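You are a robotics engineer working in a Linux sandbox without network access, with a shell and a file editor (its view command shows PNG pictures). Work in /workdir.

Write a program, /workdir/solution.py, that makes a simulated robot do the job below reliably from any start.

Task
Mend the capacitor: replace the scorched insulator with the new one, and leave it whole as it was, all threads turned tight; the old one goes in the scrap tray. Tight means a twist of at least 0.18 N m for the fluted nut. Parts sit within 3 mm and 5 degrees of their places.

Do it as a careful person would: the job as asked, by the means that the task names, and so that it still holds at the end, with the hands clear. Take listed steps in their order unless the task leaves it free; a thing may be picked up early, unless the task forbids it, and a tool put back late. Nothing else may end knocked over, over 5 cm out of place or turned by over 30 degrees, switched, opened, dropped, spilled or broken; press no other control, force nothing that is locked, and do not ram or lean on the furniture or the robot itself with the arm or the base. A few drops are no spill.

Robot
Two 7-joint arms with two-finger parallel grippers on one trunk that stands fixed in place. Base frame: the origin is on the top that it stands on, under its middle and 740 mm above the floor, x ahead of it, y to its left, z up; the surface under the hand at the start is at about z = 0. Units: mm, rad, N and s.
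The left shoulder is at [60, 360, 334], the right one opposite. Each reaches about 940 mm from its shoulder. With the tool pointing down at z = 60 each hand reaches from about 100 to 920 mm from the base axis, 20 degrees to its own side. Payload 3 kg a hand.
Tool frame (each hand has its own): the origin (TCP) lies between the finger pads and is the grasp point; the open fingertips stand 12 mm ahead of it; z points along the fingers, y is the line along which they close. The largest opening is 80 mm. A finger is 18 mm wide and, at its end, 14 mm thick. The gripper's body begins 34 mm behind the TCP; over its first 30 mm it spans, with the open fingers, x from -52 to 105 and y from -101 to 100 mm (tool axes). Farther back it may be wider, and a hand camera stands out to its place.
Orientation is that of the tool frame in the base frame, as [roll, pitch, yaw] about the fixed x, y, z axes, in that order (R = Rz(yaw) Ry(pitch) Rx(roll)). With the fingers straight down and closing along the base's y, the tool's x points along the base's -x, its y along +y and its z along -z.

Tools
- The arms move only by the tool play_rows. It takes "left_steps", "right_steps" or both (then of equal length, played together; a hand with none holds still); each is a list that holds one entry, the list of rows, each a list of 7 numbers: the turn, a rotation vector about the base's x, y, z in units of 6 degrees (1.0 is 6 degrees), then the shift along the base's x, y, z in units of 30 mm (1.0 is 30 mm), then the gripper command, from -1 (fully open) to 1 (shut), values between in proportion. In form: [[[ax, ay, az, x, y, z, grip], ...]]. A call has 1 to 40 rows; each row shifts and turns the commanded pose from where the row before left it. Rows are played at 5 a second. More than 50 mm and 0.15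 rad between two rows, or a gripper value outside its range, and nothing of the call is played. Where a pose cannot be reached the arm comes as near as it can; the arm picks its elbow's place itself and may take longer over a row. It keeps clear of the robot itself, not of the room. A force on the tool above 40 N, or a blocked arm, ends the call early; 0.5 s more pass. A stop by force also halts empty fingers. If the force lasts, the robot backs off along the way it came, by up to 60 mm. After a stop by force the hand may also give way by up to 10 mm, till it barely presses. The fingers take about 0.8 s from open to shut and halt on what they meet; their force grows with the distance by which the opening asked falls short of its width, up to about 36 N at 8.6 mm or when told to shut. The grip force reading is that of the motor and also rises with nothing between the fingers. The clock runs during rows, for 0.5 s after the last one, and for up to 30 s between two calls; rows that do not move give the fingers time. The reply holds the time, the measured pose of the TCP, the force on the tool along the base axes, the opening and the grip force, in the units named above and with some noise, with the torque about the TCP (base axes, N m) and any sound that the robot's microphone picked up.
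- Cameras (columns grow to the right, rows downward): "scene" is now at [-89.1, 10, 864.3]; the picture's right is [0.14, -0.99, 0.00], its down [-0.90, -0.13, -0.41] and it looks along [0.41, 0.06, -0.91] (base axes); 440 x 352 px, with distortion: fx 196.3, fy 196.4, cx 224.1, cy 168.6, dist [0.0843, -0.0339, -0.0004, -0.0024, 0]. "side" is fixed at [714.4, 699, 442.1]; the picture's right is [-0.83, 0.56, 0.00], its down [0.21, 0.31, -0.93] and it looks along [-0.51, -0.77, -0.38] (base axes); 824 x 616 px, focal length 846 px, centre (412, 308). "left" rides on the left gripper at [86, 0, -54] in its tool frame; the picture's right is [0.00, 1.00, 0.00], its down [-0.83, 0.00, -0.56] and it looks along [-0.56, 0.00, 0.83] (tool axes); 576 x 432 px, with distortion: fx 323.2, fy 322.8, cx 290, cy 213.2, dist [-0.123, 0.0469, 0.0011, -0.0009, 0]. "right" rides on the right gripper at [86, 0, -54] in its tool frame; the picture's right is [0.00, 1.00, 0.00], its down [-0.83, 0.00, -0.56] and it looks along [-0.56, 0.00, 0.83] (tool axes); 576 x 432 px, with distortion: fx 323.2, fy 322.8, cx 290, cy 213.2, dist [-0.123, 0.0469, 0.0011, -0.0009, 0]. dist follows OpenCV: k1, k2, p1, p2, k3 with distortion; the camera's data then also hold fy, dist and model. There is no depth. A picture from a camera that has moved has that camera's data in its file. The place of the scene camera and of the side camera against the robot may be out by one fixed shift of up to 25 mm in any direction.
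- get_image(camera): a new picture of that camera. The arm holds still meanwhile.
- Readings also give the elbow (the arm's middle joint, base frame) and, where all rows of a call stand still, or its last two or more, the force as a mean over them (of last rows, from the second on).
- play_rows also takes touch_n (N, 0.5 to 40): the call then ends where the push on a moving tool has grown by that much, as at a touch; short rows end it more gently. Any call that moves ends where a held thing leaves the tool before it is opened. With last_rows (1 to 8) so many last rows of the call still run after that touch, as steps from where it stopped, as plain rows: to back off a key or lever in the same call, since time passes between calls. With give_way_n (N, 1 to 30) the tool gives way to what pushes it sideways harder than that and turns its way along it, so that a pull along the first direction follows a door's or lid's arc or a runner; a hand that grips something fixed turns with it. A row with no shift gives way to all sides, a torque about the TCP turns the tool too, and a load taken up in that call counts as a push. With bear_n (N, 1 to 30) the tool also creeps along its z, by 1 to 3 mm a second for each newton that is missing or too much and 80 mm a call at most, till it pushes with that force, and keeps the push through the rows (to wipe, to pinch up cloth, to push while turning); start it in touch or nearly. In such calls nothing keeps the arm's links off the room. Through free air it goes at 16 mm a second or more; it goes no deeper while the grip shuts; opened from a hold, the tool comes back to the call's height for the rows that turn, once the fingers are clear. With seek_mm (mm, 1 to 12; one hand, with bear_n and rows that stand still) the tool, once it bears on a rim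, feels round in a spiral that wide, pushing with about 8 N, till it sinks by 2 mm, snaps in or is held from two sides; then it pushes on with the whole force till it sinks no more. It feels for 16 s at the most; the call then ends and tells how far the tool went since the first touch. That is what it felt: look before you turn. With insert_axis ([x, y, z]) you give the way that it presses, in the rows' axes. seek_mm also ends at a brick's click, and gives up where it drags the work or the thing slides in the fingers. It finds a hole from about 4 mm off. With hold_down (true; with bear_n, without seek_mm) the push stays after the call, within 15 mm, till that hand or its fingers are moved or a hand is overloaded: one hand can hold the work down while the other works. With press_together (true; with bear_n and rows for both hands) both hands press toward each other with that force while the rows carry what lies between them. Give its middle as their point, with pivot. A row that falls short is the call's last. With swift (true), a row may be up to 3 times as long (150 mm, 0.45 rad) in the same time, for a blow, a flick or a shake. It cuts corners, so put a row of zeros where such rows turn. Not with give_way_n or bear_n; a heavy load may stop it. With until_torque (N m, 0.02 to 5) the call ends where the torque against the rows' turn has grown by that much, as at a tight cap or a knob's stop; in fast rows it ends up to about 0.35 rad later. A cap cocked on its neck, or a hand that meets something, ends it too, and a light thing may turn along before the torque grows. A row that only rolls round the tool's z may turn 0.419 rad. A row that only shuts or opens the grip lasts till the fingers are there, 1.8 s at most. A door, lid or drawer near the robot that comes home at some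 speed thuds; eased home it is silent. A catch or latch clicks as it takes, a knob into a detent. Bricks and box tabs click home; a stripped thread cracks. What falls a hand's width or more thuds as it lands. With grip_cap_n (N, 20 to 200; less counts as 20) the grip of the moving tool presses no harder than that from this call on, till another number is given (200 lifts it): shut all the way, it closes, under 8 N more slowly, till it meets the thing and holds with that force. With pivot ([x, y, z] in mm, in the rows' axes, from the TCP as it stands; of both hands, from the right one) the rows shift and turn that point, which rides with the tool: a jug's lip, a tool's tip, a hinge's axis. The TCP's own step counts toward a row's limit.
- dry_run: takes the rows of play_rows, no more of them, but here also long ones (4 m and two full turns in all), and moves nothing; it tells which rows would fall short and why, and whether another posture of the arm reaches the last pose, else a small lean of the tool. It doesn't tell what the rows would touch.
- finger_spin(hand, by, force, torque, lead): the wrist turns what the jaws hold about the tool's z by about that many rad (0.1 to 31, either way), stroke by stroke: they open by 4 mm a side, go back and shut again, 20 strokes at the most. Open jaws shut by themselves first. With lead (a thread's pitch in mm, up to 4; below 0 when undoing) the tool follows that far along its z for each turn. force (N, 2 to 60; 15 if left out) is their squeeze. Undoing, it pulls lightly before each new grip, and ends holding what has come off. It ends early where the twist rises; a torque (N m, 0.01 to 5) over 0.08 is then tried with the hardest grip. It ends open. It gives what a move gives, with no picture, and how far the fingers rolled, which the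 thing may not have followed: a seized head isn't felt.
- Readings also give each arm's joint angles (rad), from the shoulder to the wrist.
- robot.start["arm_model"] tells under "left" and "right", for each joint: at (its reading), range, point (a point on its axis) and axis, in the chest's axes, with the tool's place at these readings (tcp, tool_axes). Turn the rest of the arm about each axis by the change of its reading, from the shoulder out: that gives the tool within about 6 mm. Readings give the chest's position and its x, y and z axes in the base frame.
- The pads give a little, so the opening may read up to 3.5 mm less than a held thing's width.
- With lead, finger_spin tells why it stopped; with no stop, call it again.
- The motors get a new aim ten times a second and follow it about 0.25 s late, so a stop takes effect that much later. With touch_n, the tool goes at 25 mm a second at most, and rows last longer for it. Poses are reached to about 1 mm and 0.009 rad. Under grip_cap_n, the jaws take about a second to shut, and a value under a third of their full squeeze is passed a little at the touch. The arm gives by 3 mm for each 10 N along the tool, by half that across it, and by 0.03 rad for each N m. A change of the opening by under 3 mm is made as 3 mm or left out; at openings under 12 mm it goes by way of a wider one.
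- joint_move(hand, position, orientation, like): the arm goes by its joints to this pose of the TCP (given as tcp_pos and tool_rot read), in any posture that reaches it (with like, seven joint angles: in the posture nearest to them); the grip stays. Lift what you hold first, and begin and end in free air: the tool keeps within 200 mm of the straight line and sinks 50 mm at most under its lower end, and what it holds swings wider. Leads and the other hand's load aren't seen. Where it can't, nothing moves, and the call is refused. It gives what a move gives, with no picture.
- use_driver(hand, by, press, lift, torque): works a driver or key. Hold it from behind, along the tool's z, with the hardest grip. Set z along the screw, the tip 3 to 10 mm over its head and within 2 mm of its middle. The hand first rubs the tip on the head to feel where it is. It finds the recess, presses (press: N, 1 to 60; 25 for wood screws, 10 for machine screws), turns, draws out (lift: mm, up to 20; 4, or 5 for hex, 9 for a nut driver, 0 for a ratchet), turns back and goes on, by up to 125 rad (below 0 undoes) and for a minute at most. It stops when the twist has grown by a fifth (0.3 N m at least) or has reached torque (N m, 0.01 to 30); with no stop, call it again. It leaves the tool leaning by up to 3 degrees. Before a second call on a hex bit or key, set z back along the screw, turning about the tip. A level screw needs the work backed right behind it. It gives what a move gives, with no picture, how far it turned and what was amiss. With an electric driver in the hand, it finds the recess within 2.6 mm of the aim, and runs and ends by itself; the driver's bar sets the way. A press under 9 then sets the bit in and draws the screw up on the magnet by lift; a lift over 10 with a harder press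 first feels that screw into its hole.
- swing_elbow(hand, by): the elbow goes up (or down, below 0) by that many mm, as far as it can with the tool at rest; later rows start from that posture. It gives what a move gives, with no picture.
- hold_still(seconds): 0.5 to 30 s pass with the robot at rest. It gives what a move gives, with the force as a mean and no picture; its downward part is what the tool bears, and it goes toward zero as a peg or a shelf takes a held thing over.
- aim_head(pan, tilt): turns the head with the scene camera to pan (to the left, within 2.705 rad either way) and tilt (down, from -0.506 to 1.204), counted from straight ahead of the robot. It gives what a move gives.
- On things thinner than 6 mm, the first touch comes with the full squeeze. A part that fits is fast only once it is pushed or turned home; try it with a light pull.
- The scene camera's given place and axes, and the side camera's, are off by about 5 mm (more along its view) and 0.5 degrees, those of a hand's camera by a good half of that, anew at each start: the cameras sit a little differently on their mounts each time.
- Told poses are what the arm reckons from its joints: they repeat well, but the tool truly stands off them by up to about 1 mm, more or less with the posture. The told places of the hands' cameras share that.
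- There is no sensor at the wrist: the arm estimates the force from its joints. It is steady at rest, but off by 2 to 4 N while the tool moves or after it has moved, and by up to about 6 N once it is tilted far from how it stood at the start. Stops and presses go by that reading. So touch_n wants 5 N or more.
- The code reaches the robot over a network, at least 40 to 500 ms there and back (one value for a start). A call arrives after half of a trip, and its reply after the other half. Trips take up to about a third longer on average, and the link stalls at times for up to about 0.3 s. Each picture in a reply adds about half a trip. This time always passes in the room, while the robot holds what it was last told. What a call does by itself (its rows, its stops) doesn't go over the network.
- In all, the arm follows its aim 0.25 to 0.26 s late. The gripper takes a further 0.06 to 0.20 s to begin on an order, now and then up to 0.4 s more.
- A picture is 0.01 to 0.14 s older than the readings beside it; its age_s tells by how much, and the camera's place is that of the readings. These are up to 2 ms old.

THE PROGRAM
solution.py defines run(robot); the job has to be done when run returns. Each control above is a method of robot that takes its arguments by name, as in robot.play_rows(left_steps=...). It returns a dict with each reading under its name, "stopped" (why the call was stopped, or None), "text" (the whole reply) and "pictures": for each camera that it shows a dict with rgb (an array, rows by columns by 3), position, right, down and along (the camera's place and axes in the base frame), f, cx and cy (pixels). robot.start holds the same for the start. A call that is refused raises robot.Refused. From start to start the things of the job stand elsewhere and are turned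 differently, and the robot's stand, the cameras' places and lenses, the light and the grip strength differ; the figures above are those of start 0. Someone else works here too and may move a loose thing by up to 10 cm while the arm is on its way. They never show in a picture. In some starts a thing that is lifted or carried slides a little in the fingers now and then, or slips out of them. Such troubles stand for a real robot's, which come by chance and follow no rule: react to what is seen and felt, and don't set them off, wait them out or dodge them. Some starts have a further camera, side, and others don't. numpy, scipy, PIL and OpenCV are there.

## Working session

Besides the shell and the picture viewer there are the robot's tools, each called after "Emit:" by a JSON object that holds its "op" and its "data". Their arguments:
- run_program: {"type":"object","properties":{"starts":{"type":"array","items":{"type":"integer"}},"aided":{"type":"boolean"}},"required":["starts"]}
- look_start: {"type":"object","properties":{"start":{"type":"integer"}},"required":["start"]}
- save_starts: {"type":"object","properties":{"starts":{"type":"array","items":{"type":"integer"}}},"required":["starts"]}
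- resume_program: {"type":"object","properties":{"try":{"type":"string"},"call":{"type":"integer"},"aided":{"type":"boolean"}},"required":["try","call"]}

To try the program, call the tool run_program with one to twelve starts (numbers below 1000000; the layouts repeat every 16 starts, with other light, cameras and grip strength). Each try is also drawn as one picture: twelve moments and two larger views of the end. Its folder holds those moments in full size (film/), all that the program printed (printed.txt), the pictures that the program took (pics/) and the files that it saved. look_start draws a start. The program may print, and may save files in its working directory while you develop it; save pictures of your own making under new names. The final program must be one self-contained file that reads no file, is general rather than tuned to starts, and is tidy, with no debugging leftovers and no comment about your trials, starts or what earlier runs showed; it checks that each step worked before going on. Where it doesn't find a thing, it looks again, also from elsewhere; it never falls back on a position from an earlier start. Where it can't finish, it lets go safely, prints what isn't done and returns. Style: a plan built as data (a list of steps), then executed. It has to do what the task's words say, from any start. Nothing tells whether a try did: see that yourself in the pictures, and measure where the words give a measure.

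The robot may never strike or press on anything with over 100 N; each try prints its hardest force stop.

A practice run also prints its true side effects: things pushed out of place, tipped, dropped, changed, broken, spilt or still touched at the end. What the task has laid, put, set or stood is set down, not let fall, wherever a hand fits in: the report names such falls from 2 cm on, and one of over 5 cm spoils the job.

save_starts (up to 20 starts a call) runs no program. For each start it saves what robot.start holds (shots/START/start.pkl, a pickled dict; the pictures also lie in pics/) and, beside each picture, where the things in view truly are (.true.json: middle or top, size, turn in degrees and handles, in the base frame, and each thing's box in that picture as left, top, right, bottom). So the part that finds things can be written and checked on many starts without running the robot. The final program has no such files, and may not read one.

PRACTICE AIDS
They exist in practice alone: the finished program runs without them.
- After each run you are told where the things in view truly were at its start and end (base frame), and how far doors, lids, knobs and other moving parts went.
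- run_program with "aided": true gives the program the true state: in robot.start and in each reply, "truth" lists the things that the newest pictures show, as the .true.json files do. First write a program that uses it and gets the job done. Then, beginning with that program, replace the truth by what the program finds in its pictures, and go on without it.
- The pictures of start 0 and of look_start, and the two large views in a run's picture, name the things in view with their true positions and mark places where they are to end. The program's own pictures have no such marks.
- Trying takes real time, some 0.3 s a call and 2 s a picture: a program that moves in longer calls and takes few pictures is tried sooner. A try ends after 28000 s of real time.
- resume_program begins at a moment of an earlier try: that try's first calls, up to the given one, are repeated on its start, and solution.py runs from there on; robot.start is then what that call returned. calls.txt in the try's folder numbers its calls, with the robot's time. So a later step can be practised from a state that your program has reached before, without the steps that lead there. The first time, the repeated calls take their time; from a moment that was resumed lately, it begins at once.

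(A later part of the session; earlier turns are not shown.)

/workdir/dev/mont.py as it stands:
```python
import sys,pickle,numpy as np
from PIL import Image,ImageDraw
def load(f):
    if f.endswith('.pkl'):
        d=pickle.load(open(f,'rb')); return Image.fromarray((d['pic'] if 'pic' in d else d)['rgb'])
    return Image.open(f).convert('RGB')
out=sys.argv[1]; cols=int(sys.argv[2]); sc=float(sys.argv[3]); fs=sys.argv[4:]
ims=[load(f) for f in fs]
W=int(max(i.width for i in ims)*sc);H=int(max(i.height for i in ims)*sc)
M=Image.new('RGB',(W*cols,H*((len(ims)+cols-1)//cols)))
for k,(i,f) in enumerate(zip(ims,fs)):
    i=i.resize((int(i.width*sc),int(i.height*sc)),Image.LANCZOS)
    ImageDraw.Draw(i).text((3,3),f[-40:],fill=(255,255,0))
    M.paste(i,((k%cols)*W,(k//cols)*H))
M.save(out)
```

```bash
cd /workdir; cat runs/005*/printed.txt | cut -c1-250 | awk 'NR<42 || NR>62'; tail -1 runs/005*/calls.txt
```

```text
low      t6 [449.5, -300.4, 29.7] e [-0.5 -0.4 -0.3] [ 0  2 -2] F [-1.9, 0.3, 1.1] T [0.18, -0.19, 0.14] w 80.0 0.1 q7 0.115 []
touch open t10 [450.0, -300.0, 12.3] e [0. 0. 0.] [0 0 0] F [-0.1, 0.4, 2.1] T [0.23, -0.21, 0.15] w 80.0 0.1 q7 0.113 ["stopped in row 20 (right hand): the force on the tool changed by as much as was asked; the commanded pose now lies on the row's l
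touch shut t18 [450.2, -300.3, 12.2] e [0. 0. 0.] [0 0 0] F [0.0, -0.7, 1.9] T [0.2, 0.06, 0.3] w 0.0 27.8 q7 0.113 ["stopped in row 20 (right hand): the force on the tool changed by as much as was asked; the commanded pose now lies on the row's line
at nut   t28 [325.5, 113.2, 82.9] e [-0.5 -0.9  0.4] [-2 -1 -3] F [1.9, 0.7, 1.4] T [0.06, 0.11, 0.34] w 36.8 0.1 q7 1.576 []
shut     t30 [325.8, 114.1, 83.4] e [-0.2 -0.   0.9] [ 0 -2 -3] F [3.1, 5.6, 1.4] T [0.08, 0.08, 0.34] w 24.0 36.0 q7 1.574 []
rolled   t33 [325.5, 113.7, 84.4] e [-0.5 -0.4  1. ] [-2 -3  4] F [-2.4, -2.0, 0.1] T [0.06, 0.05, 0.11] w 24.0 35.7 q7 -2.382 []
pull     t34 [325.5, 113.7, 84.4] e [-0.5 -0.4 -1.5] [-2 -3  2] F [-1.5, 0.1, -5.4] T [0.14, 0.1, 0.12] w 24.0 35.7 q7 -2.381 []
shut     t42 [325.5, 113.5, 84.0] e [-0.5 -0.6  0.6] [-1  0 -1] F [-1.4, -2.2, -0.4] T [-0.09, -0.08, 0.1] w 24.8 35.8 q7 1.559 []
rolled   t45 [325.2, 113.3, 85.2] e [-0.8 -0.8  0.9] [3 0 2] F [-1.0, 0.5, 1.5] T [0.14, -0.25, 0.14] w 24.8 35.9 q7 -2.382 []
pull     t46 [325.2, 113.3, 85.2] e [-0.8 -0.8 -1.6] [ 3  0 -1] F [-0.4, 1.6, -4.9] T [0.19, -0.19, 0.14] w 24.8 36.0 q7 -2.381 []
shut     t53 [325.7, 113.3, 85.6] e [-0.3 -0.8  1.3] [ 2  2 -2] F [0.3, -2.6, 1.2] T [0.53, 0.13, 0.15] w 24.4 36.6 q7 1.557 []
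rolled   t56 [325.1, 113.0, 86.7] e [-0.9 -1.1  1.6] [-5 -3  6] F [-3.0, -4.8, 0.6] T [0.38, 0.17, 0.12] w 24.0 36.0 q7 -2.382 []
pull     t58 [325.1, 113.1, 86.7] e [-0.9 -1.  -0.9] [-5 -3  6] F [-2.9, -2.2, -4.9] T [0.23, -0.03, 0.15] w 24.0 35.7 q7 -2.382 []
shut     t65 [325.8, 113.3, 86.2] e [-0.2 -0.8  1.1] [0 2 0] F [-1.0, -2.2, 0.1] T [0.16, -0.11, 0.21] w 24.4 35.6 q7 1.548 []
rolled   t68 [325.3, 113.0, 87.1] e [-0.7 -1.1  1.1] [ 4 -1  2] F [-3.3, -6.0, 1.4] T [0.13, 0.17, 0.33] w 24.4 36.3 q7 -2.379 []
pull     t70 [325.3, 113.0, 87.1] e [-0.7 -1.1 -1.4] [5 3 2] F [-2.9, -1.2, -7.2] T [0.05, 0.03, 0.32] w 24.4 36.2 q7 -2.382 []
shut     t78 [325.3, 113.4, 86.8] e [-0.7 -0.7  0.8] [-2  0 -2] F [-0.3, -1.6, 2.6] T [-0.08, 0.07, 0.25] w 24.8 36.0 q7 1.564 []
rolled   t81 [325.1, 113.3, 88.0] e [-0.9 -0.8  1.1] [ 0 -4  2] F [-5.0, -4.2, -1.4] T [-0.1, -0.32, 0.15] w 24.8 35.5 q7 -2.379 []
pull     t82 [325.1, 113.3, 88.0] e [-0.9 -0.8 -1.4] [-1 -6  2] F [-5.0, -2.5, -6.3] T [-0.04, -0.37, 0.16] w 24.4 35.6 q7 -2.377 []
shut     t90 [325.5, 113.3, 88.5] e [-0.5 -0.8  1.6] [ 2  1 -2] F [0.2, -1.9, 0.3] T [0.16, 0.17, 0.25] w 24.0 35.9 q7 1.553 []
rolled   t93 [325.2, 113.3, 89.3] e [-0.8 -0.8  1.5] [-2 -3  6] F [-5.0, -2.9, 2.5] T [-0.22, -0.17, 0.13] w 24.0 35.7 q7 -2.388 []
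pull     t94 [325.2, 113.3, 89.4] e [-0.8 -0.8 -0.9] [-4 -2  6] F [-3.6, 0.3, -5.3] T [-0.17, -0.15, 0.14] w 24.0 36.9 q7 -2.389 []
shut     t102 [325.2, 113.3, 90.0] e [-0.8 -0.8  2.2] [ 1  2 -2] F [0.6, -2.2, 1.2] T [0.04, 0.12, 0.11] w 24.8 35.9 q7 1.545 []
rolled   t105 [325.2, 113.2, 90.7] e [-0.8 -0.9  2.1] [-1  2  2] F [-2.9, -5.4, 0.3] T [0.08, 0.19, 0.1] w 24.8 36.0 q7 -2.395 []
pull     t106 [325.3, 113.2, 90.7] e [-0.7 -0.9 -0.4] [0 5 2] F [-2.0, -2.9, -5.2] T [0.12, 0.25, 0.14] w 24.8 36.4 q7 -2.398 []
shut     t114 [325.3, 113.3, 90.2] e [-0.7 -0.8  1.6] [ 2  0 -4] F [0.2, -1.9, 0.8] T [0.23, -0.09, 0.06] w 24.0 35.9 q7 1.546 []
rolled   t117 [325.2, 113.2, 91.6] e [-0.8 -0.9  2.1] [0 0 6] F [-2.8, -5.3, 0.7] T [0.15, -0.12, 0.2] w 24.0 36.1 q7 -2.398 []
pull     t118 [325.2, 113.2, 91.6] e [-0.8 -0.9 -0.4] [-3 -5  7] F [-2.5, -2.9, -6.8] T [0.2, -0.28, 0.21] w 24.0 36.1 q7 -2.396 []
shut     t125 [325.4, 113.4, 91.9] e [-0.6 -0.7  2.4] [-4  5 -4] F [-2.0, -2.4, 1.7] T [0.18, -0.04, 0.22] w 24.8 36.1 q7 1.548 []
rolled   t128 [325.5, 113.5, 93.2] e [-0.5 -0.6  2.8] [ 2 -4  0] F [-2.1, -1.0, 0.6] T [0.18, -0.33, 0.06] w 24.8 36.4 q7 -2.388 []
pull     t130 [325.4, 113.3, 95.1] e [-0.6 -0.8  2.2] [ 2 -4 -5] F [-0.3, -0.5, 0.1] T [0.25, -0.12, 0.07] w 24.8 36.0 q7 -2.386 []
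[([278.0, 202.0, 76.0], -62.0, 0), ([325.0, 114.0, 86.0], 50.0, 0)]
lift     t132 [325.6, 113.8, 120.5] e [-0.4 -0.3  2.6] [ 2 -4 -5] F [0.1, -0.6, 0.6] T [0.22, -0.06, 0.12] w 24.0 35.9 q7 -2.417 []
[([278.0, 202.0, 76.0], -62.0, 0), ([326.0, 114.0, 111.0], 37.0, 0)]
set      t145 [419.8, -300.0, 15.9] e [0. 0. 0.] [0 0 0] F [0.3, -0.1, 0.6] T [0.1, -0.03, 0.31] w 24.0 35.7 q7 -0.332 ["stopped in row 16 (right hand): the force on the tool changed by as much as was asked; the commanded pose now lies on the row's l
[([278.0, 202.0, 76.0], -62.0, 0), ([420.0, -300.0, 7.0], -140.0, 0)]
at nut   t157 [278.1, 201.3, 82.0] e [ 0.1 -0.6 -0.5] [3 4 3] F [1.1, 0.6, 0.5] T [0.18, 0.14, 0.19] w 38.4 0.1 q7 1.922 []
shut     t159 [277.9, 201.5, 82.4] e [-0.1 -0.4 -0.1] [5 4 3] F [1.4, 1.1, 0.8] T [0.17, 0.14, 0.19] w 24.4 35.5 q7 1.922 []
rolled   t162 [278.1, 201.6, 83.4] e [ 0.1 -0.3  0. ] [ 3 -4  4] F [-1.8, 2.1, -0.1] T [-0.01, -0.32, 0.14] w 24.4 35.8 q7 -2.208 []
pull     t163 [278.0, 201.6, 83.4] e [ 0.  -0.3 -2.5] [ 3 -4  0] F [-0.3, 2.4, -7.7] T [0.17, -0.1, 0.13] w 24.4 36.1 q7 -2.204 []
shut     t170 [277.9, 201.2, 83.8] e [-0.1 -0.7  0.4] [6 0 3] F [-0.7, -0.1, 0.4] T [0.01, -0.09, 0.11] w 24.8 35.9 q7 1.937 []
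rolled   t254 [278.2, 201.5, 91.9] e [ 0.2 -0.4  1.5] [ 1 -2  6] F [0.5, 0.8, 1.0] T [0.02, 0.14, 0.13] w 24.4 36.9 q7 -2.208 []
pull     t255 [278.1, 201.2, 94.4] e [ 0.1 -0.7  1.5] [ 0 -4  0] F [0.9, 0.7, 0.4] T [0.03, 0.12, 0.0] w 24.4 35.5 q7 -2.204 []
[([278.0, 202.0, 86.0], 46.0, 0), ([420.0, -300.0, 7.0], -140.0, 0)]
lift     t258 [278.2, 201.0, 119.1] e [ 0.2 -0.9  1.2] [ 0 -4  0] F [0.2, 0.3, 1.4] T [0.17, -0.09, 0.16] w 24.4 35.9 q7 -2.218 []
[([278.0, 202.0, 111.0], 46.0, 0), ([420.0, -300.0, 7.0], -140.0, 0)]
set      t271 [420.2, -361.1, 15.3] e [0. 0. 0.] [0 0 0] F [-1.1, 0.2, 3.1] T [0.21, -0.14, 0.21] w 24.4 36.2 q7 0.01 ["stopped in row 14 (right hand): the force on the tool changed by as much as was asked; the commanded pose now lies on the row's li
[([420.0, -361.0, 7.0], -131.0, 0), ([420.0, -300.0, 7.0], -140.0, 0)]
[([301.0, 158.0, 64.0], -62.0, 0)] [([301.0, 158.0, 46.0], -62.0, 0)]
at       t286 [303.3, 157.4, 71.3] e [ 1.3 -0.6 -0.7] [ 2  3 -1] F [0.3, -1.3, -0.1] T [0.3, 0.01, 0.29] w 45.2 0.0 q7 -0.321 []
shut     t288 [303.0, 157.2, 71.5] e [ 1.  -0.8 -0.5] [ 2  3 -1] F [-1.3, -2.1, 0.3] T [0.22, 0.1, 0.16] w 27.6 36.2 q7 -0.319 []
lift     t293 [303.0, 158.3, 121.1] e [ 1.   0.3 -0.9] [ 2  3 -1] F [-0.2, -0.9, -1.5] T [0.36, -0.1, 0.3] w 27.6 36.2 q7 -0.374 []
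[([302.0, 159.0, 114.0], -62.0, 0)]
set      t305 [520.3, -259.6, 16.7] e [0. 0. 0.] [0 0 0] F [-1.7, -0.2, 3.1] T [0.26, 0.14, 0.18] w 27.2 36.2 q7 0.853 ["stopped in row 16 (right hand): the force on the tool changed by as much as was asked; the commanded pose now lies on the row's l
[([521.0, -260.0, 5.0], -180.0, 0)]
[([301.0, 158.0, 72.0], -62.0, 0)] [([301.0, 158.0, 46.0], -62.0, 0)]
at       t320 [302.1, 158.6, 66.2] e [0.1 0.6 0.2] [-6 -7 -3] F [0.4, -0.4, 0.6] T [0.21, -0.13, 0.33] w 60.0 0.2 q7 -0.319 []
shut     t322 [302.1, 158.4, 66.3] e [0.1 0.4 0.3] [-6 -7 -3] F [0.6, -0.2, 0.5] T [0.23, -0.14, 0.33] w 39.2 35.7 q7 -0.319 []
lift     t326 [302.3, 158.0, 115.3] e [ 0.3  0.  -0.7] [-6 -7 -3] F [-0.9, 0.8, 0.0] T [0.09, -0.06, 0.16] w 39.2 36.2 q7 -0.375 []
[([302.0, 158.0, 121.0], -62.0, 0)]
set      t339 [520.1, -380.5, 12.9] e [0. 0. 0.] [0 0 0] F [-0.4, 1.1, 1.5] T [-0.01, -0.17, 0.29] w 39.2 36.3 q7 0.646 ["stopped in row 18 (right hand): the force on the tool changed by as much as was asked; the commanded pose now lies on the row's 
[([519.0, -380.0, 19.0], 180.0, 0)]
[([301.0, 158.0, 51.0], -62.0, 0)] [([301.0, 158.0, 46.0], -62.0, 0)]
at       t355 [302.7, 157.9, 59.6] e [ 0.7 -0.1  0.6] [ 0  4 -5] F [0.2, 0.4, 1.0] T [0.13, -0.09, 0.19] w 75.2 0.1 q7 -1.379 []
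shut     t357 [302.2, 158.2, 59.4] e [0.2 0.2 0.4] [-1  6 -5] F [-0.5, 0.2, 1.4] T [0.12, -0.13, 0.15] w 53.2 35.3 q7 -1.377 []
lift     t362 [301.7, 158.6, 109.2] e [-0.3  0.6  0.2] [-1  6 -5] F [-1.3, -1.1, -0.5] T [0.19, -0.09, 0.07] w 53.2 35.7 q7 -1.311 []
[([302.0, 159.0, 100.0], -62.0, 0)]
set      t373 [356.9, -117.3, 19.4] e [0. 0. 0.] [0 0 0] F [-0.1, 1.0, -0.8] T [0.04, -0.04, 0.24] w 53.2 35.8 q7 -1.719 ["stopped in row 14 (right hand): the force on the tool changed by as much as was asked; the commanded pose now lies on the row's
[([357.0, -117.0, 7.0], -89.0, 0)]
207 378.2 s get_image
```

```bash
cd /workdir/runs/005_start0; ls *.pkl | tr '\n' ' '; grep -n -i "stop" calls.txt | head; tail -22 calls.txt; python3 - <<'E'
import pickle,glob
for f in sorted(glob.glob('p*.pkl')):
    d=pickle.load(open(f,'rb')); l=d['last']
    print(f,l['clock'],l['right_tcp_pos'],l['right_tool_rot'],l['right_width'],l['stopped'] and l['stopped'][:100])
E
```

```text
p001_right_table.pkl p002_right_nut.pkl p003_right_atnut.pkl p004_right_off.pkl p005_right_held.pkl p006_right_parked.pkl p007_right_nut.pkl p008_right_atnut.pkl p009_right_off.pkl p010_right_held.pkl p011_right_parked.pkl p012_right_over.pkl p013_right_over.pkl p014_right_at.pkl p015_right_shut.pkl p016_right_held.pkl p017_side_held.pkl p018_right_carry.pkl p019_right_parked.pkl p020_right_parked.pkl p021_right_over.pkl p022_right_over.pkl p023_right_at.pkl p024_right_shut.pkl p025_right_held.pkl p026_side_held.pkl p027_right_carry.pkl p028_right_parked.pkl p029_right_parked.pkl p030_right_over.pkl p031_right_over.pkl p032_right_at.pkl p033_right_shut.pkl p034_right_held.pkl p035_side_held.pkl p036_right_carry.pkl p037_right_parked.pkl p038_right_parked.pkl 186 343.9 s get_image
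187 348.7 s play_rows
188 349.1 s get_image
189 351.3 s play_rows
190 351.7 s get_image
191 354.9 s play_rows
192 355.3 s get_image
193 357.4 s play_rows
194 357.8 s get_image
195 361.5 s play_rows
196 361.9 s get_image
197 362.4 s get_image
198 363.9 s play_rows
199 366.4 s play_rows
200 366.8 s get_image
201 369.2 s play_rows
202 372.9 s play_rows
203 374.4 s play_rows
204 375.7 s play_rows
205 376.1 s get_image
206 377.8 s play_rows
207 378.2 s get_image
p001_right_table.pkl 2.3 [449.8, -300.2, 330.3] [3.14, 0.002, -3.141] 80.0 None
p002_right_nut.pkl 24.2 [326.3, 112.9, 161.0] [3.141, 0.002, 2.839] 36.8 None
p003_right_atnut.pkl 27.7 [325.5, 113.2, 82.9] [-3.14, 0.002, 2.839] 36.8 None
p004_right_off.pkl 129.8 [325.4, 113.3, 95.1] [3.14, -0.004, 0.953] 24.8 None
p005_right_held.pkl 132.4 [325.6, 113.8, 120.5] [3.14, -0.004, 0.953] 24.0 None
p006_right_parked.pkl 147.4 [418.7, -300.4, 80.0] [-3.14, 0.0, -2.147] 45.2 None
p007_right_nut.pkl 153.1 [277.8, 201.1, 159.4] [-3.138, -0.002, 2.847] 38.4 None
p008_right_atnut.pkl 156.7 [278.1, 201.3, 82.0] [3.14, -0.005, 2.845] 38.4 None
p009_right_off.pkl 255.4 [278.1, 201.2, 94.4] [3.138, -0.002, 0.958] 24.4 None
p010_right_held.pkl 257.9 [278.2, 201.0, 119.1] [3.138, -0.002, 0.958] 24.4 None
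p011_right_parked.pkl 273.6 [420.2, -359.9, 80.0] [3.138, -0.004, -2.136] 45.2 None
p012_right_over.pkl 280.6 [303.4, 157.6, 159.2] [3.14, 0.005, -1.071] 45.2 None
p013_right_over.pkl 282.7 [302.6, 157.4, 109.5] [3.14, 0.003, -1.071] 45.2 None
p014_right_at.pkl 285.8 [303.3, 157.4, 71.3] [3.14, 0.003, -1.071] 45.2 None
p015_right_shut.pkl 287.9 [303.0, 157.2, 71.5] [3.14, 0.003, -1.071] 27.6 None
p016_right_held.pkl 292.6 [303.0, 158.3, 121.1] [3.14, 0.003, -1.071] 27.6 None
p017_side_held.pkl 292.6 [303.0, 158.3, 121.1] [3.14, 0.003, -1.071] 27.6 None
p018_right_carry.pkl 298.7 [520.4, -260.8, 149.4] [3.14, 0.002, 3.14] 27.6 None
p019_right_parked.pkl 307.9 [519.7, -261.1, 89.6] [3.141, 0.0, 3.141] 45.2 None
p020_right_parked.pkl 309.8 [519.5, -261.1, 159.6] [3.141, 0.0, -3.14] 45.2 None
p021_right_over.pkl 314.2 [302.2, 158.1, 159.7] [-3.14, -0.011, -1.07] 60.0 None
p022_right_over.pkl 316.2 [302.1, 158.3, 109.8] [-3.138, -0.009, -1.073] 60.0 None
p023_right_at.pkl 319.6 [302.1, 158.6, 66.2] [-3.138, -0.009, -1.073] 60.0 None
p024_right_shut.pkl 322.1 [302.1, 158.4, 66.3] [-3.138, -0.009, -1.073] 39.2 None
p025_right_held.pkl 326.1 [302.3, 158.0, 115.3] [-3.138, -0.009, -1.073] 39.2 None
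p026_side_held.pkl 326.1 [302.3, 158.0, 115.3] [-3.138, -0.009, -1.073] 39.2 None
p027_right_carry.pkl 332.2 [520.4, -381.1, 149.3] [3.14, -0.007, 3.14] 39.2 None
p028_right_parked.pkl 341.6 [519.3, -380.5, 89.7] [-3.142, -0.005, -3.141] 60.4 None
p029_right_parked.pkl 343.5 [519.6, -380.4, 160.3] [3.14, -0.005, -3.141] 60.4 None
p030_right_over.pkl 348.7 [302.5, 157.7, 160.2] [3.138, 0.002, -1.075] 75.2 None
p031_right_over.pkl 351.3 [301.6, 157.9, 110.1] [3.138, 0.002, -1.075] 75.2 None
p032_right_at.pkl 354.9 [302.7, 157.9, 59.6] [3.138, 0.002, -1.075] 75.2 None
p033_right_shut.pkl 357.4 [302.2, 158.2, 59.4] [3.136, 0.002, -1.075] 53.2 None
p034_right_held.pkl 361.5 [301.7, 158.6, 109.2] [3.136, 0.002, -1.075] 53.2 None
p035_side_held.pkl 361.5 [301.7, 158.6, 109.2] [3.136, 0.002, -1.075] 53.2 None
p036_right_carry.pkl 366.4 [356.6, -118.1, 150.0] [-3.14, 0.0, -1.574] 53.2 None
p037_right_parked.pkl 375.7 [356.2, -118.4, 88.8] [-3.136, 0.003, -1.578] 75.2 None
p038_right_parked.pkl 377.8 [356.0, -118.6, 158.8] [-3.135, 0.003, -1.578] 75.2 None
```

View /workdir/runs/005_start0/film.png

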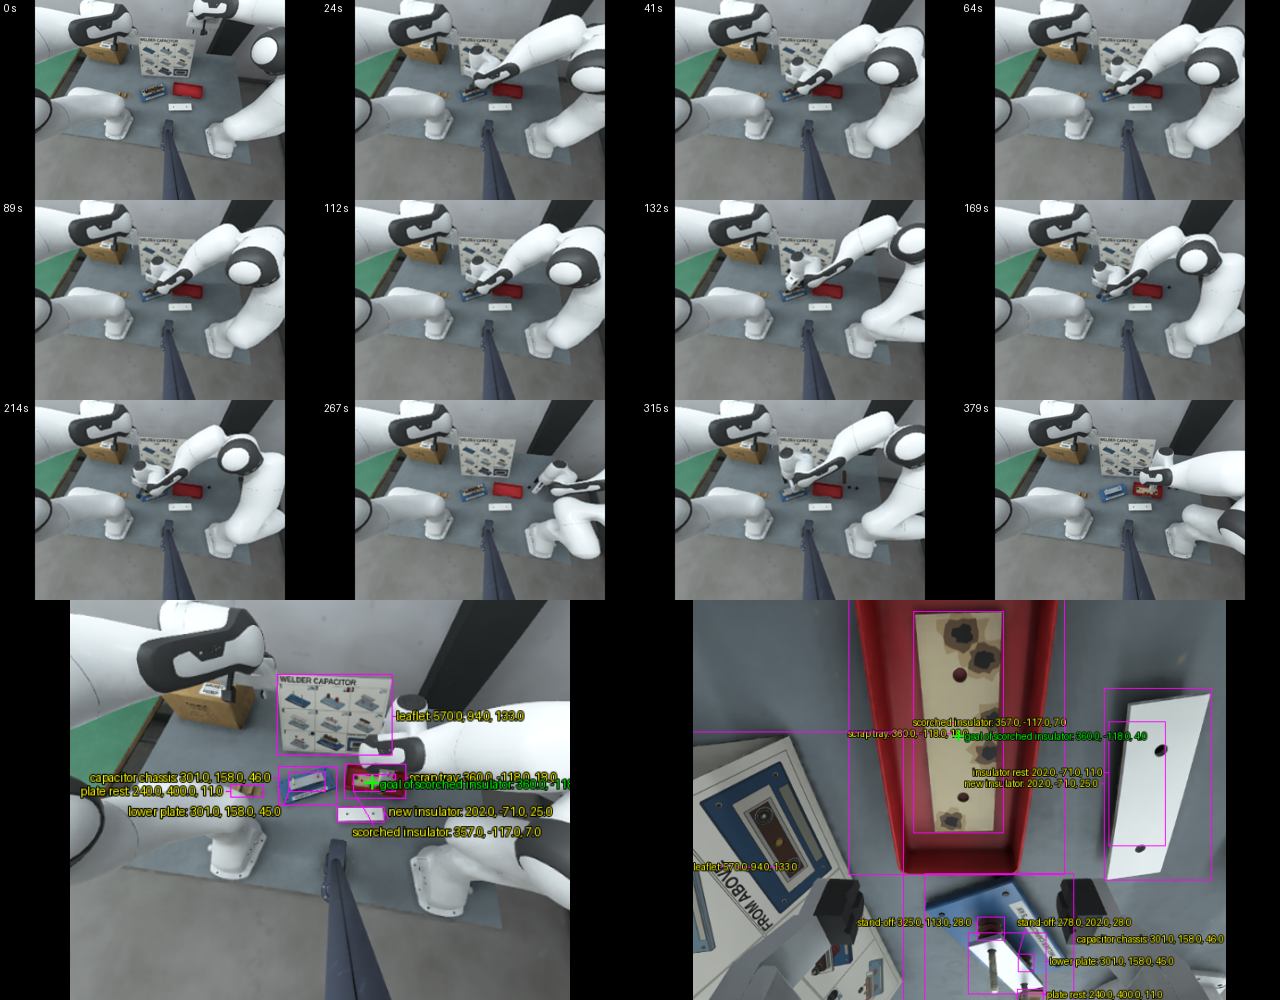

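```bash
cd /workdir/runs/005_start0; sed -n 42,62p printed.txt | cut -c1-200; grep -o 'stopped[^"]*' printed.txt | cut -c1-90 | sort | uniq -c; awk '{printf "%s:%.1f ", $1, $2-p; p=$2}' calls.txt; python3 ../../dev/mont.py /tmp/a.png 3 1 p003* p005* p006* p013* p016* p019* p022* p025* p028*
```

```text
rolled   t173 [278.1, 201.6, 84.9] e [ 0.1 -0.3  0.6] [ 3 -4  7] F [-0.5, 0.2, -0.6] T [0.2, -0.17, 0.0] w 24.8 36.1 q7 -2.211 []
pull     t175 [278.1, 201.7, 84.9] e [ 0.1 -0.2 -1.9] [ 2 -4  5] F [0.2, 0.4, -6.5] T [0.28, -0.13, 0.02] w 24.8 35.9 q7 -2.21 []
shut     t182 [277.8, 201.6, 84.7] e [-0.2 -0.3  0.4] [5 6 6] F [0.7, -2.1, 1.5] T [0.14, 0.19, 0.16] w 24.4 35.8 q7 1.934 []
rolled   t185 [278.1, 201.7, 85.9] e [ 0.1 -0.2  0.8] [ 4 -3  7] F [-0.8, 2.1, 0.5] T [-0.06, 0.04, 0.28] w 24.4 36.1 q7 -2.211 []
pull     t186 [278.1, 201.7, 85.9] e [ 0.1 -0.2 -1.7] [ 4 -2  4] F [-0.1, 2.8, -6.2] T [-0.06, 0.11, 0.2] w 24.4 36.0 q7 -2.208 []
shut     t193 [278.0, 201.5, 85.5] e [ 0.  -0.4  0.4] [7 3 1] F [-0.2, -2.2, 0.6] T [0.05, 0.02, 0.28] w 24.4 36.0 q7 1.944 []
rolled   t196 [277.9, 201.3, 86.5] e [-0.1 -0.6  0.5] [ 2 -6  6] F [-0.8, 0.7, 0.9] T [0.09, -0.2, 0.21] w 24.4 36.1 q7 -2.206 []
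pull     t198 [277.9, 201.4, 86.5] e [-0.1 -0.5 -2. ] [ 0 -5  2] F [-0.3, 2.6, -7.6] T [0.14, -0.21, 0.22] w 24.4 36.4 q7 -2.204 []
shut     t204 [277.9, 201.5, 87.1] e [-0.1 -0.4  1.1] [7 3 3] F [1.1, -1.3, 1.5] T [0.35, 0.1, 0.19] w 24.8 35.7 q7 1.943 []
rolled   t208 [277.8, 201.3, 88.1] e [-0.2 -0.6  1.2] [ 1 -7  4] F [-2.3, 1.1, 0.9] T [0.02, -0.29, 0.1] w 24.8 36.2 q7 -2.203 []
pull     t209 [277.8, 201.3, 88.1] e [-0.2 -0.6 -1.3] [ 1 -7  1] F [-2.2, 1.9, -5.3] T [0.02, -0.31, 0.09] w 24.8 36.3 q7 -2.199 []
shut     t216 [277.4, 201.5, 88.0] e [-0.6 -0.4  1.1] [ 4  2 -1] F [1.2, 0.5, 1.4] T [0.18, -0.04, 0.11] w 24.0 35.7 q7 1.955 []
rolled   t219 [278.3, 201.9, 88.9] e [0.3 0.  1.1] [ 3 -4  4] F [-0.8, -1.1, 0.3] T [0.17, -0.03, 0.12] w 24.0 36.3 q7 -2.203 []
pull     t221 [278.3, 201.9, 88.9] e [ 0.3  0.  -1.4] [ 4 -5  0] F [-0.6, 0.0, -5.7] T [0.18, -0.04, 0.11] w 24.0 35.8 q7 -2.201 []
shut     t228 [277.7, 201.4, 89.4] e [-0.3 -0.5  1.6] [7 5 6] F [-1.9, 0.0, 2.8] T [0.16, -0.01, 0.12] w 24.8 36.0 q7 1.95 []
rolled   t231 [278.3, 201.7, 90.2] e [ 0.3 -0.2  1.6] [-2 -7  9] F [0.5, -2.1, 0.6] T [0.32, -0.03, 0.21] w 24.8 35.5 q7 -2.208 []
pull     t232 [278.3, 201.7, 90.3] e [ 0.3 -0.2 -0.8] [-2 -6  5] F [0.5, -0.3, -5.6] T [0.31, -0.05, 0.21] w 24.8 35.9 q7 -2.206 []
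shut     t239 [278.3, 201.3, 90.0] e [ 0.3 -0.6  1.4] [3 4 3] F [-1.1, -1.7, 0.6] T [0.09, 0.01, 0.2] w 24.4 35.8 q7 1.957 []
rolled   t242 [277.8, 201.3, 91.2] e [-0.2 -0.6  1.7] [-4 -5  5] F [-1.7, -0.1, -0.1] T [0.11, -0.12, 0.31] w 24.4 36.0 q7 -2.204 []
pull     t244 [277.8, 201.3, 91.2] e [-0.2 -0.6 -0.8] [-4 -6  2] F [-1.3, 2.2, -9.2] T [0.16, -0.11, 0.3] w 24.4 36.6 q7 -2.201 []
shut     t251 [278.2, 201.3, 91.0] e [ 0.2 -0.6  1.5] [5 4 3] F [-0.3, -0.1, 0.5] T [0.07, 0.05, 0.1] w 24.4 35.7 q7 1.946 []
      2 stopped in row 14 (right hand): the force on the tool changed by as much as was asked; the
      2 stopped in row 16 (right hand): the force on the tool changed by as much as was asked; the
      1 stopped in row 18 (right hand): the force on the tool changed by as much as was asked; the
      2 stopped in row 20 (right hand): the force on the tool changed by as much as was asked; the
1:2.3 2:0.4 3:2.8 4:5.0 5:1.1 6:1.9 7:5.0 8:1.9 9:3.8 10:0.4 11:1.4 12:1.7 13:0.5 14:1.5 15:3.1 16:1.5 17:1.1 18:2.0 19:3.1 20:1.5 21:3.1 22:1.4 23:1.1 24:1.3 25:3.0 26:1.5 27:3.1 28:1.5 29:1.1 30:1.7 31:3.0 32:1.3 33:3.1 34:1.5 35:1.0 36:2.4 37:3.0 38:1.5 39:3.1 40:1.4 41:1.1 42:2.2 43:3.3 44:1.2 45:3.1 46:1.5 47:1.1 48:1.9 49:3.1 50:1.3 51:3.1 52:1.5 53:1.1 54:1.7 55:3.1 56:1.3 57:3.2 58:1.4 59:1.1 60:1.3 61:3.1 62:1.4 63:3.2 64:1.4 65:0.5 66:2.1 67:0.3 68:1.2 69:2.3 70:3.1 71:1.4 72:4.1 73:1.3 74:1.3 75:0.4 76:1.5 77:3.8 78:0.4 79:1.4 80:1.8 81:0.3 82:1.7 83:3.1 84:1.6 85:1.1 86:1.3 87:3.2 88:1.3 89:3.0 90:1.5 91:1.1 92:1.3 93:3.1 94:1.4 95:3.1 96:1.5 97:1.1 98:1.2 99:3.1 100:1.3 101:3.1 102:1.5 103:1.1 104:1.3 105:3.1 106:1.4 107:3.1 108:1.5 109:1.0 110:1.3 111:3.1 112:1.7 113:3.1 114:1.7 115:1.1 116:1.2 117:3.2 118:1.2 119:3.2 120:1.4 121:1.1 122:1.5 123:3.1 124:1.3 125:3.0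 126:1.6 127:1.1 128:1.4 129:3.1 130:1.3 131:3.1 132:1.5 133:0.4 134:2.1 135:0.3 136:1.3 137:2.4 138:4.1 139:1.5 140:3.5 141:1.3 142:1.3 143:0.4 144:2.2 145:4.4 146:0.5 147:1.6 148:0.4 149:2.7 150:0.4 151:1.7 152:0.3 153:4.4 154:0.4 155:0.6 156:1.3 157:3.8 158:0.4 159:1.9 160:4.1 161:1.5 162:1.3 163:0.5 164:1.4 165:0.3 166:4.1 167:0.4 168:1.6 169:0.5 170:2.9 171:0.4 172:2.1 173:0.3 174:3.7 175:0.4 176:0.5 177:1.3 178:3.9 179:0.4 180:1.7 181:4.5 182:1.5 183:1.3 184:0.4 185:1.5 186:0.4 187:4.8 188:0.4 189:2.2 190:0.4 191:3.2 192:0.4 193:2.1 194:0.4 195:3.7 196:0.4 197:0.5 198:1.5 199:2.5 200:0.4 201:2.4 202:3.7 203:1.5 204:1.3 205:0.4 206:1.7 207:0.4 
```

View /tmp/a.png

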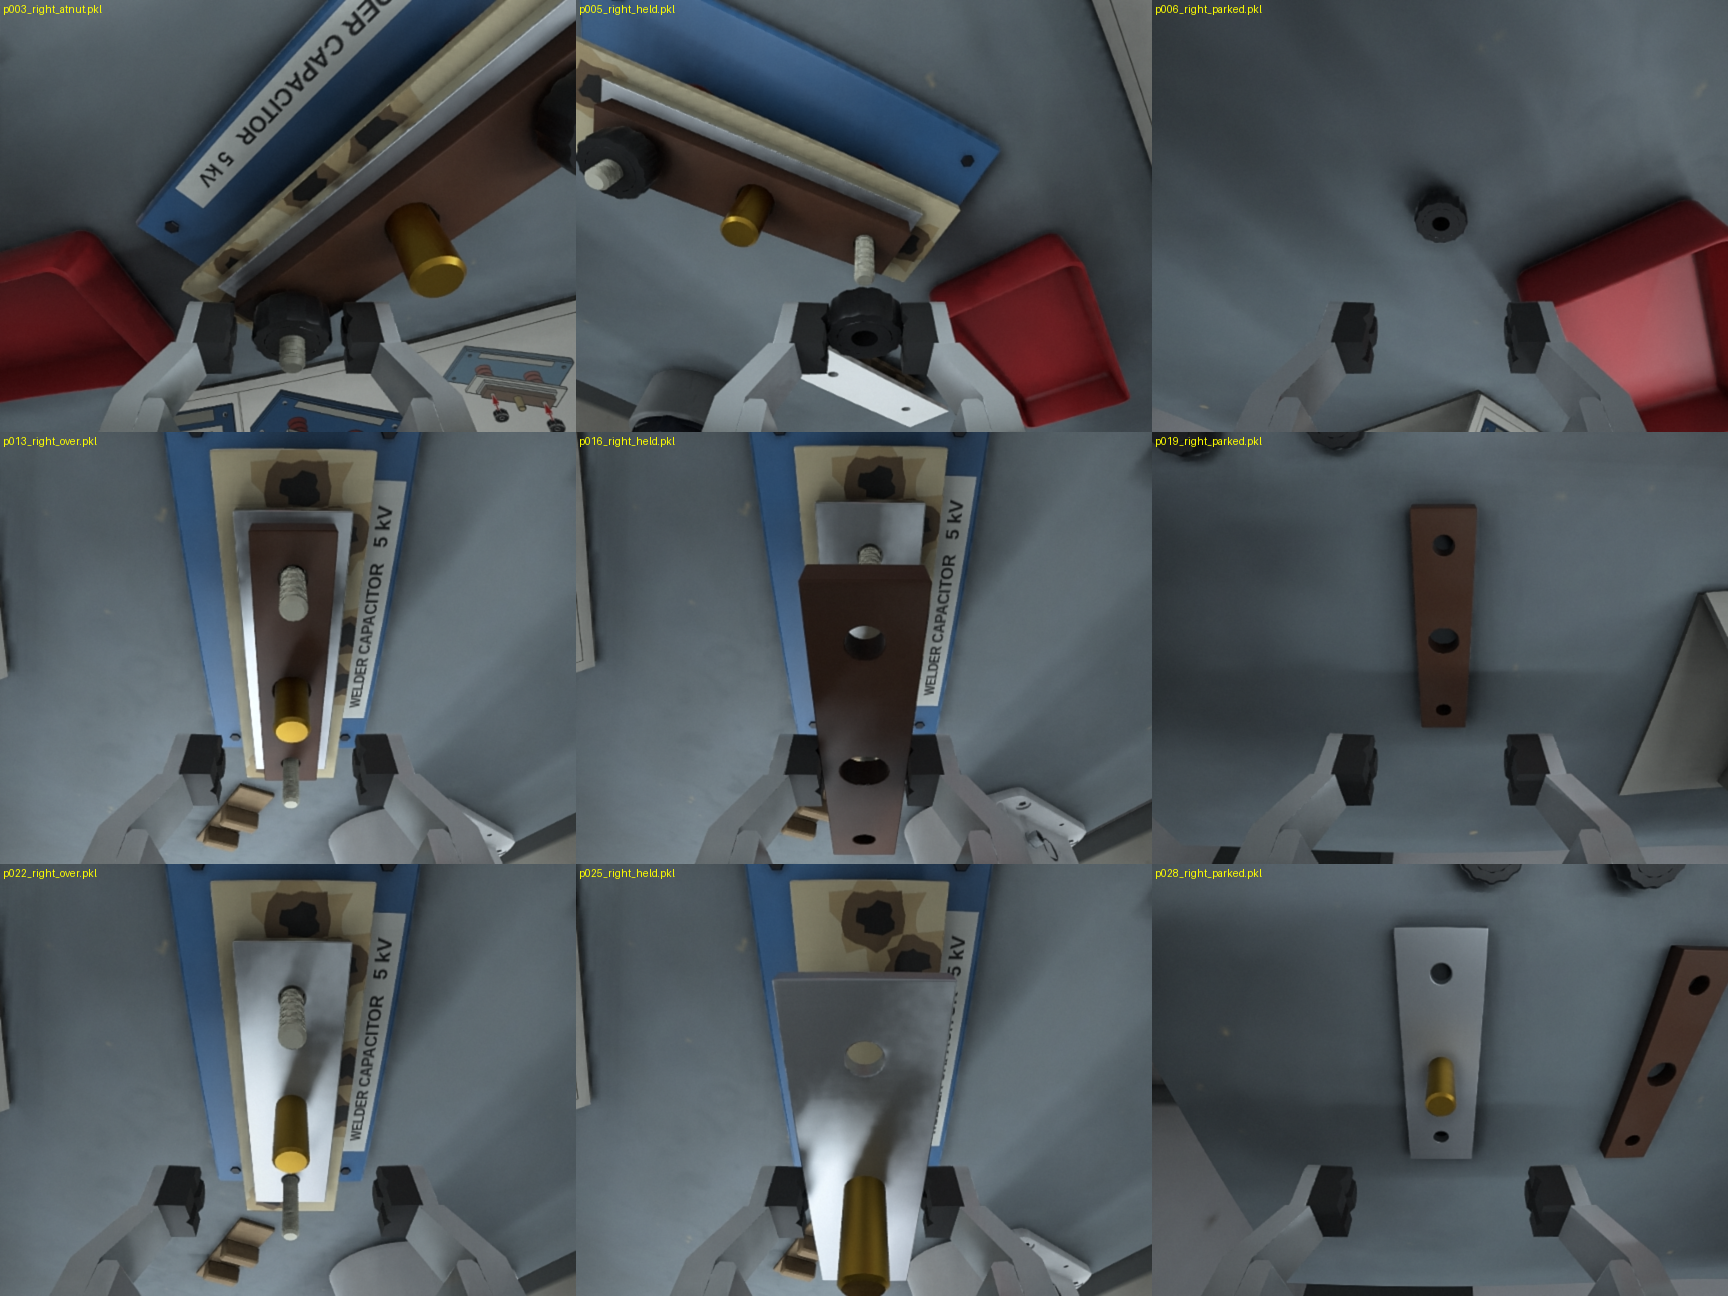

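```bash
cd /workdir/runs/005_start0; python3 - <<'E'
import pickle,glob
for f in sorted(glob.glob('p*right*.pkl')):
    d=pickle.load(open(f,'rb')); l=d['last']
    print(f[:4],l['right_tcp_pos'],l['right_tool_rot'][2],l['right_joint angles'],l['right_elbow'])
E
ls film; python3 ../../dev/mont.py /tmp/a.png 3 1 p031* p034* p036* p037* p001* p029*
```

```text
p001 [449.8, -300.2, 330.3] -3.141 [0.201, -0.469, -0.045, 2.55, -0.021, 1.058, 0.171] [-6.9, -377.0, 653.1]
p002 [326.3, 112.9, 161.0] 2.839 [0.627, 0.264, 0.429, 2.243, -0.178, 0.667, 1.485] [165.0, -241.0, 619.9]
p003 [325.5, 113.2, 82.9] 2.839 [0.689, 0.44, 0.347, 2.234, -0.305, 0.511, 1.576] [199.9, -208.0, 587.1]
p004 [325.4, 113.3, 95.1] 0.953 [-0.012, 0.77, 1.061, 2.173, -0.995, 0.813, -2.386] [310.0, -291.1, 532.9]
p005 [325.6, 113.8, 120.5] 0.953 [-0.056, 0.731, 1.124, 2.182, -0.941, 0.845, -2.417] [301.1, -299.1, 544.9]
p006 [418.7, -300.4, 80.0] -2.147 [-0.443, 0.099, 0.55, 2.827, -0.23, 0.234, -0.665] [170.1, -365.1, 642.0]
p007 [277.8, 201.1, 159.4] 2.847 [0.424, 0.553, 0.824, 1.993, -0.546, 0.834, 1.852] [229.9, -217.1, 573.2]
p008 [278.1, 201.3, 82.0] 2.845 [0.525, 0.689, 0.688, 1.981, -0.661, 0.707, 1.922] [250.2, -189.0, 538.0]
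p009 [278.1, 201.2, 94.4] 0.958 [0.127, 1.126, 1.223, 1.925, -1.237, 1.119, -2.204] [344.9, -245.1, 445.0]
p010 [278.2, 201.0, 119.1] 0.958 [0.106, 1.091, 1.264, 1.934, -1.196, 1.145, -2.218] [342.0, -250.8, 458.1]
p011 [420.2, -359.9, 80.0] -2.136 [-1.573, 0.595, 1.312, 2.73, -1.21, 0.621, -0.175] [139.0, -555.0, 583.9]
p012 [303.4, 157.6, 159.2] -1.071 [0.052, 0.688, 1.14, 2.086, -0.813, 0.909, -0.408] [283.1, -273.1, 555.8]
p013 [302.6, 157.4, 109.5] -1.071 [0.138, 0.756, 1.021, 2.079, -0.899, 0.838, -0.361] [296.0, -256.3, 535.0]
p014 [303.3, 157.4, 71.3] -1.071 [0.19, 0.824, 0.946, 2.059, -0.977, 0.796, -0.321] [307.0, -244.0, 513.0]
p015 [303.0, 157.2, 71.5] -1.071 [0.19, 0.824, 0.946, 2.059, -0.977, 0.796, -0.319] [307.0, -244.0, 513.0]
p016 [303.0, 158.3, 121.1] -1.071 [0.122, 0.74, 1.045, 2.08, -0.878, 0.853, -0.374] [293.1, -260.0, 540.1]
p018 [520.4, -260.8, 149.4] 3.14 [-0.86, 0.195, 1.038, 2.491, -0.314, 0.571, 0.438] [180.8, -391.0, 635.9]
p019 [519.7, -261.1, 89.6] 3.141 [-0.663, 0.38, 0.791, 2.463, -0.609, 0.482, 0.644] [230.9, -419.0, 605.9]
p020 [519.5, -261.1, 159.6] -3.14 [-0.923, 0.159, 1.11, 2.492, -0.255, 0.593, 0.394] [171.1, -384.1, 640.2]
p021 [302.2, 158.1, 159.7] -1.07 [0.089, 0.651, 1.103, 2.084, -0.778, 0.899, -0.426] [274.0, -266.9, 562.9]
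p022 [302.1, 158.3, 109.8] -1.073 [0.161, 0.737, 1.002, 2.079, -0.885, 0.834, -0.361] [290.9, -251.9, 538.0]
p023 [302.1, 158.6, 66.2] -1.073 [0.234, 0.806, 0.904, 2.054, -0.96, 0.777, -0.319] [300.9, -236.2, 516.1]
p024 [302.1, 158.4, 66.3] -1.073 [0.232, 0.806, 0.904, 2.054, -0.96, 0.777, -0.319] [300.9, -236.2, 516.1]
p025 [302.3, 158.0, 115.3] -1.073 [0.162, 0.717, 1.002, 2.08, -0.86, 0.833, -0.375] [286.8, -252.1, 542.9]
p027 [520.4, -381.1, 149.3] 3.14 [-1.312, 0.237, 1.222, 2.512, -0.403, 0.593, 0.244] [161.0, -437.9, 635.0]
p028 [519.3, -380.5, 89.7] -3.141 [-1.016, 0.394, 0.876, 2.487, -0.672, 0.494, 0.433] [203.1, -470.9, 606.1]
p029 [519.6, -380.4, 160.3] -3.141 [-1.37, 0.175, 1.295, 2.519, -0.298, 0.602, 0.171] [153.0, -420.1, 640.9]
p030 [302.5, 157.7, 160.2] -1.075 [-1.253, -0.431, 2.368, 2.121, 0.445, 0.756, -1.237] [57.0, -165.9, 597.1]
p031 [301.6, 157.9, 110.1] -1.075 [-1.307, -0.539, 2.445, 2.114, 0.559, 0.679, -1.309] [54.9, -137.1, 573.1]
p032 [302.7, 157.9, 59.6] -1.075 [-1.37, -0.648, 2.527, 2.086, 0.661, 0.609, -1.379] [58.0, -110.9, 544.9]
p033 [302.2, 158.2, 59.4] -1.075 [-1.372, -0.649, 2.527, 2.084, 0.663, 0.611, -1.377] [58.0, -110.9, 544.9]
p034 [301.7, 158.6, 109.2] -1.075 [-1.311, -0.541, 2.447, 2.11, 0.56, 0.681, -1.311] [54.8, -137.1, 572.1]
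p036 [356.6, -118.1, 150.0] -1.574 [-1.407, 0.264, 1.998, 2.761, -0.478, 0.541, -0.543] [142.1, -396.1, 648.1]
p037 [356.2, -118.4, 88.8] -1.578 [-1.216, -0.236, 2.047, 2.745, 0.648, 0.347, -1.339] [90.9, -231.1, 632.1]
p038 [356.0, -118.6, 158.8] -1.578 [-0.38, -0.34, 1.171, 2.756, 0.579, 0.593, -1.29] [18.1, -261.0, 643.1]
00_0s.png
01_24s.png
02_41s.png
03_64s.png
04_89s.png
05_112s.png
06_132s.png
07_169s.png
08_214s.png
09_267s.png
10_315s.png
11_379s.png
```

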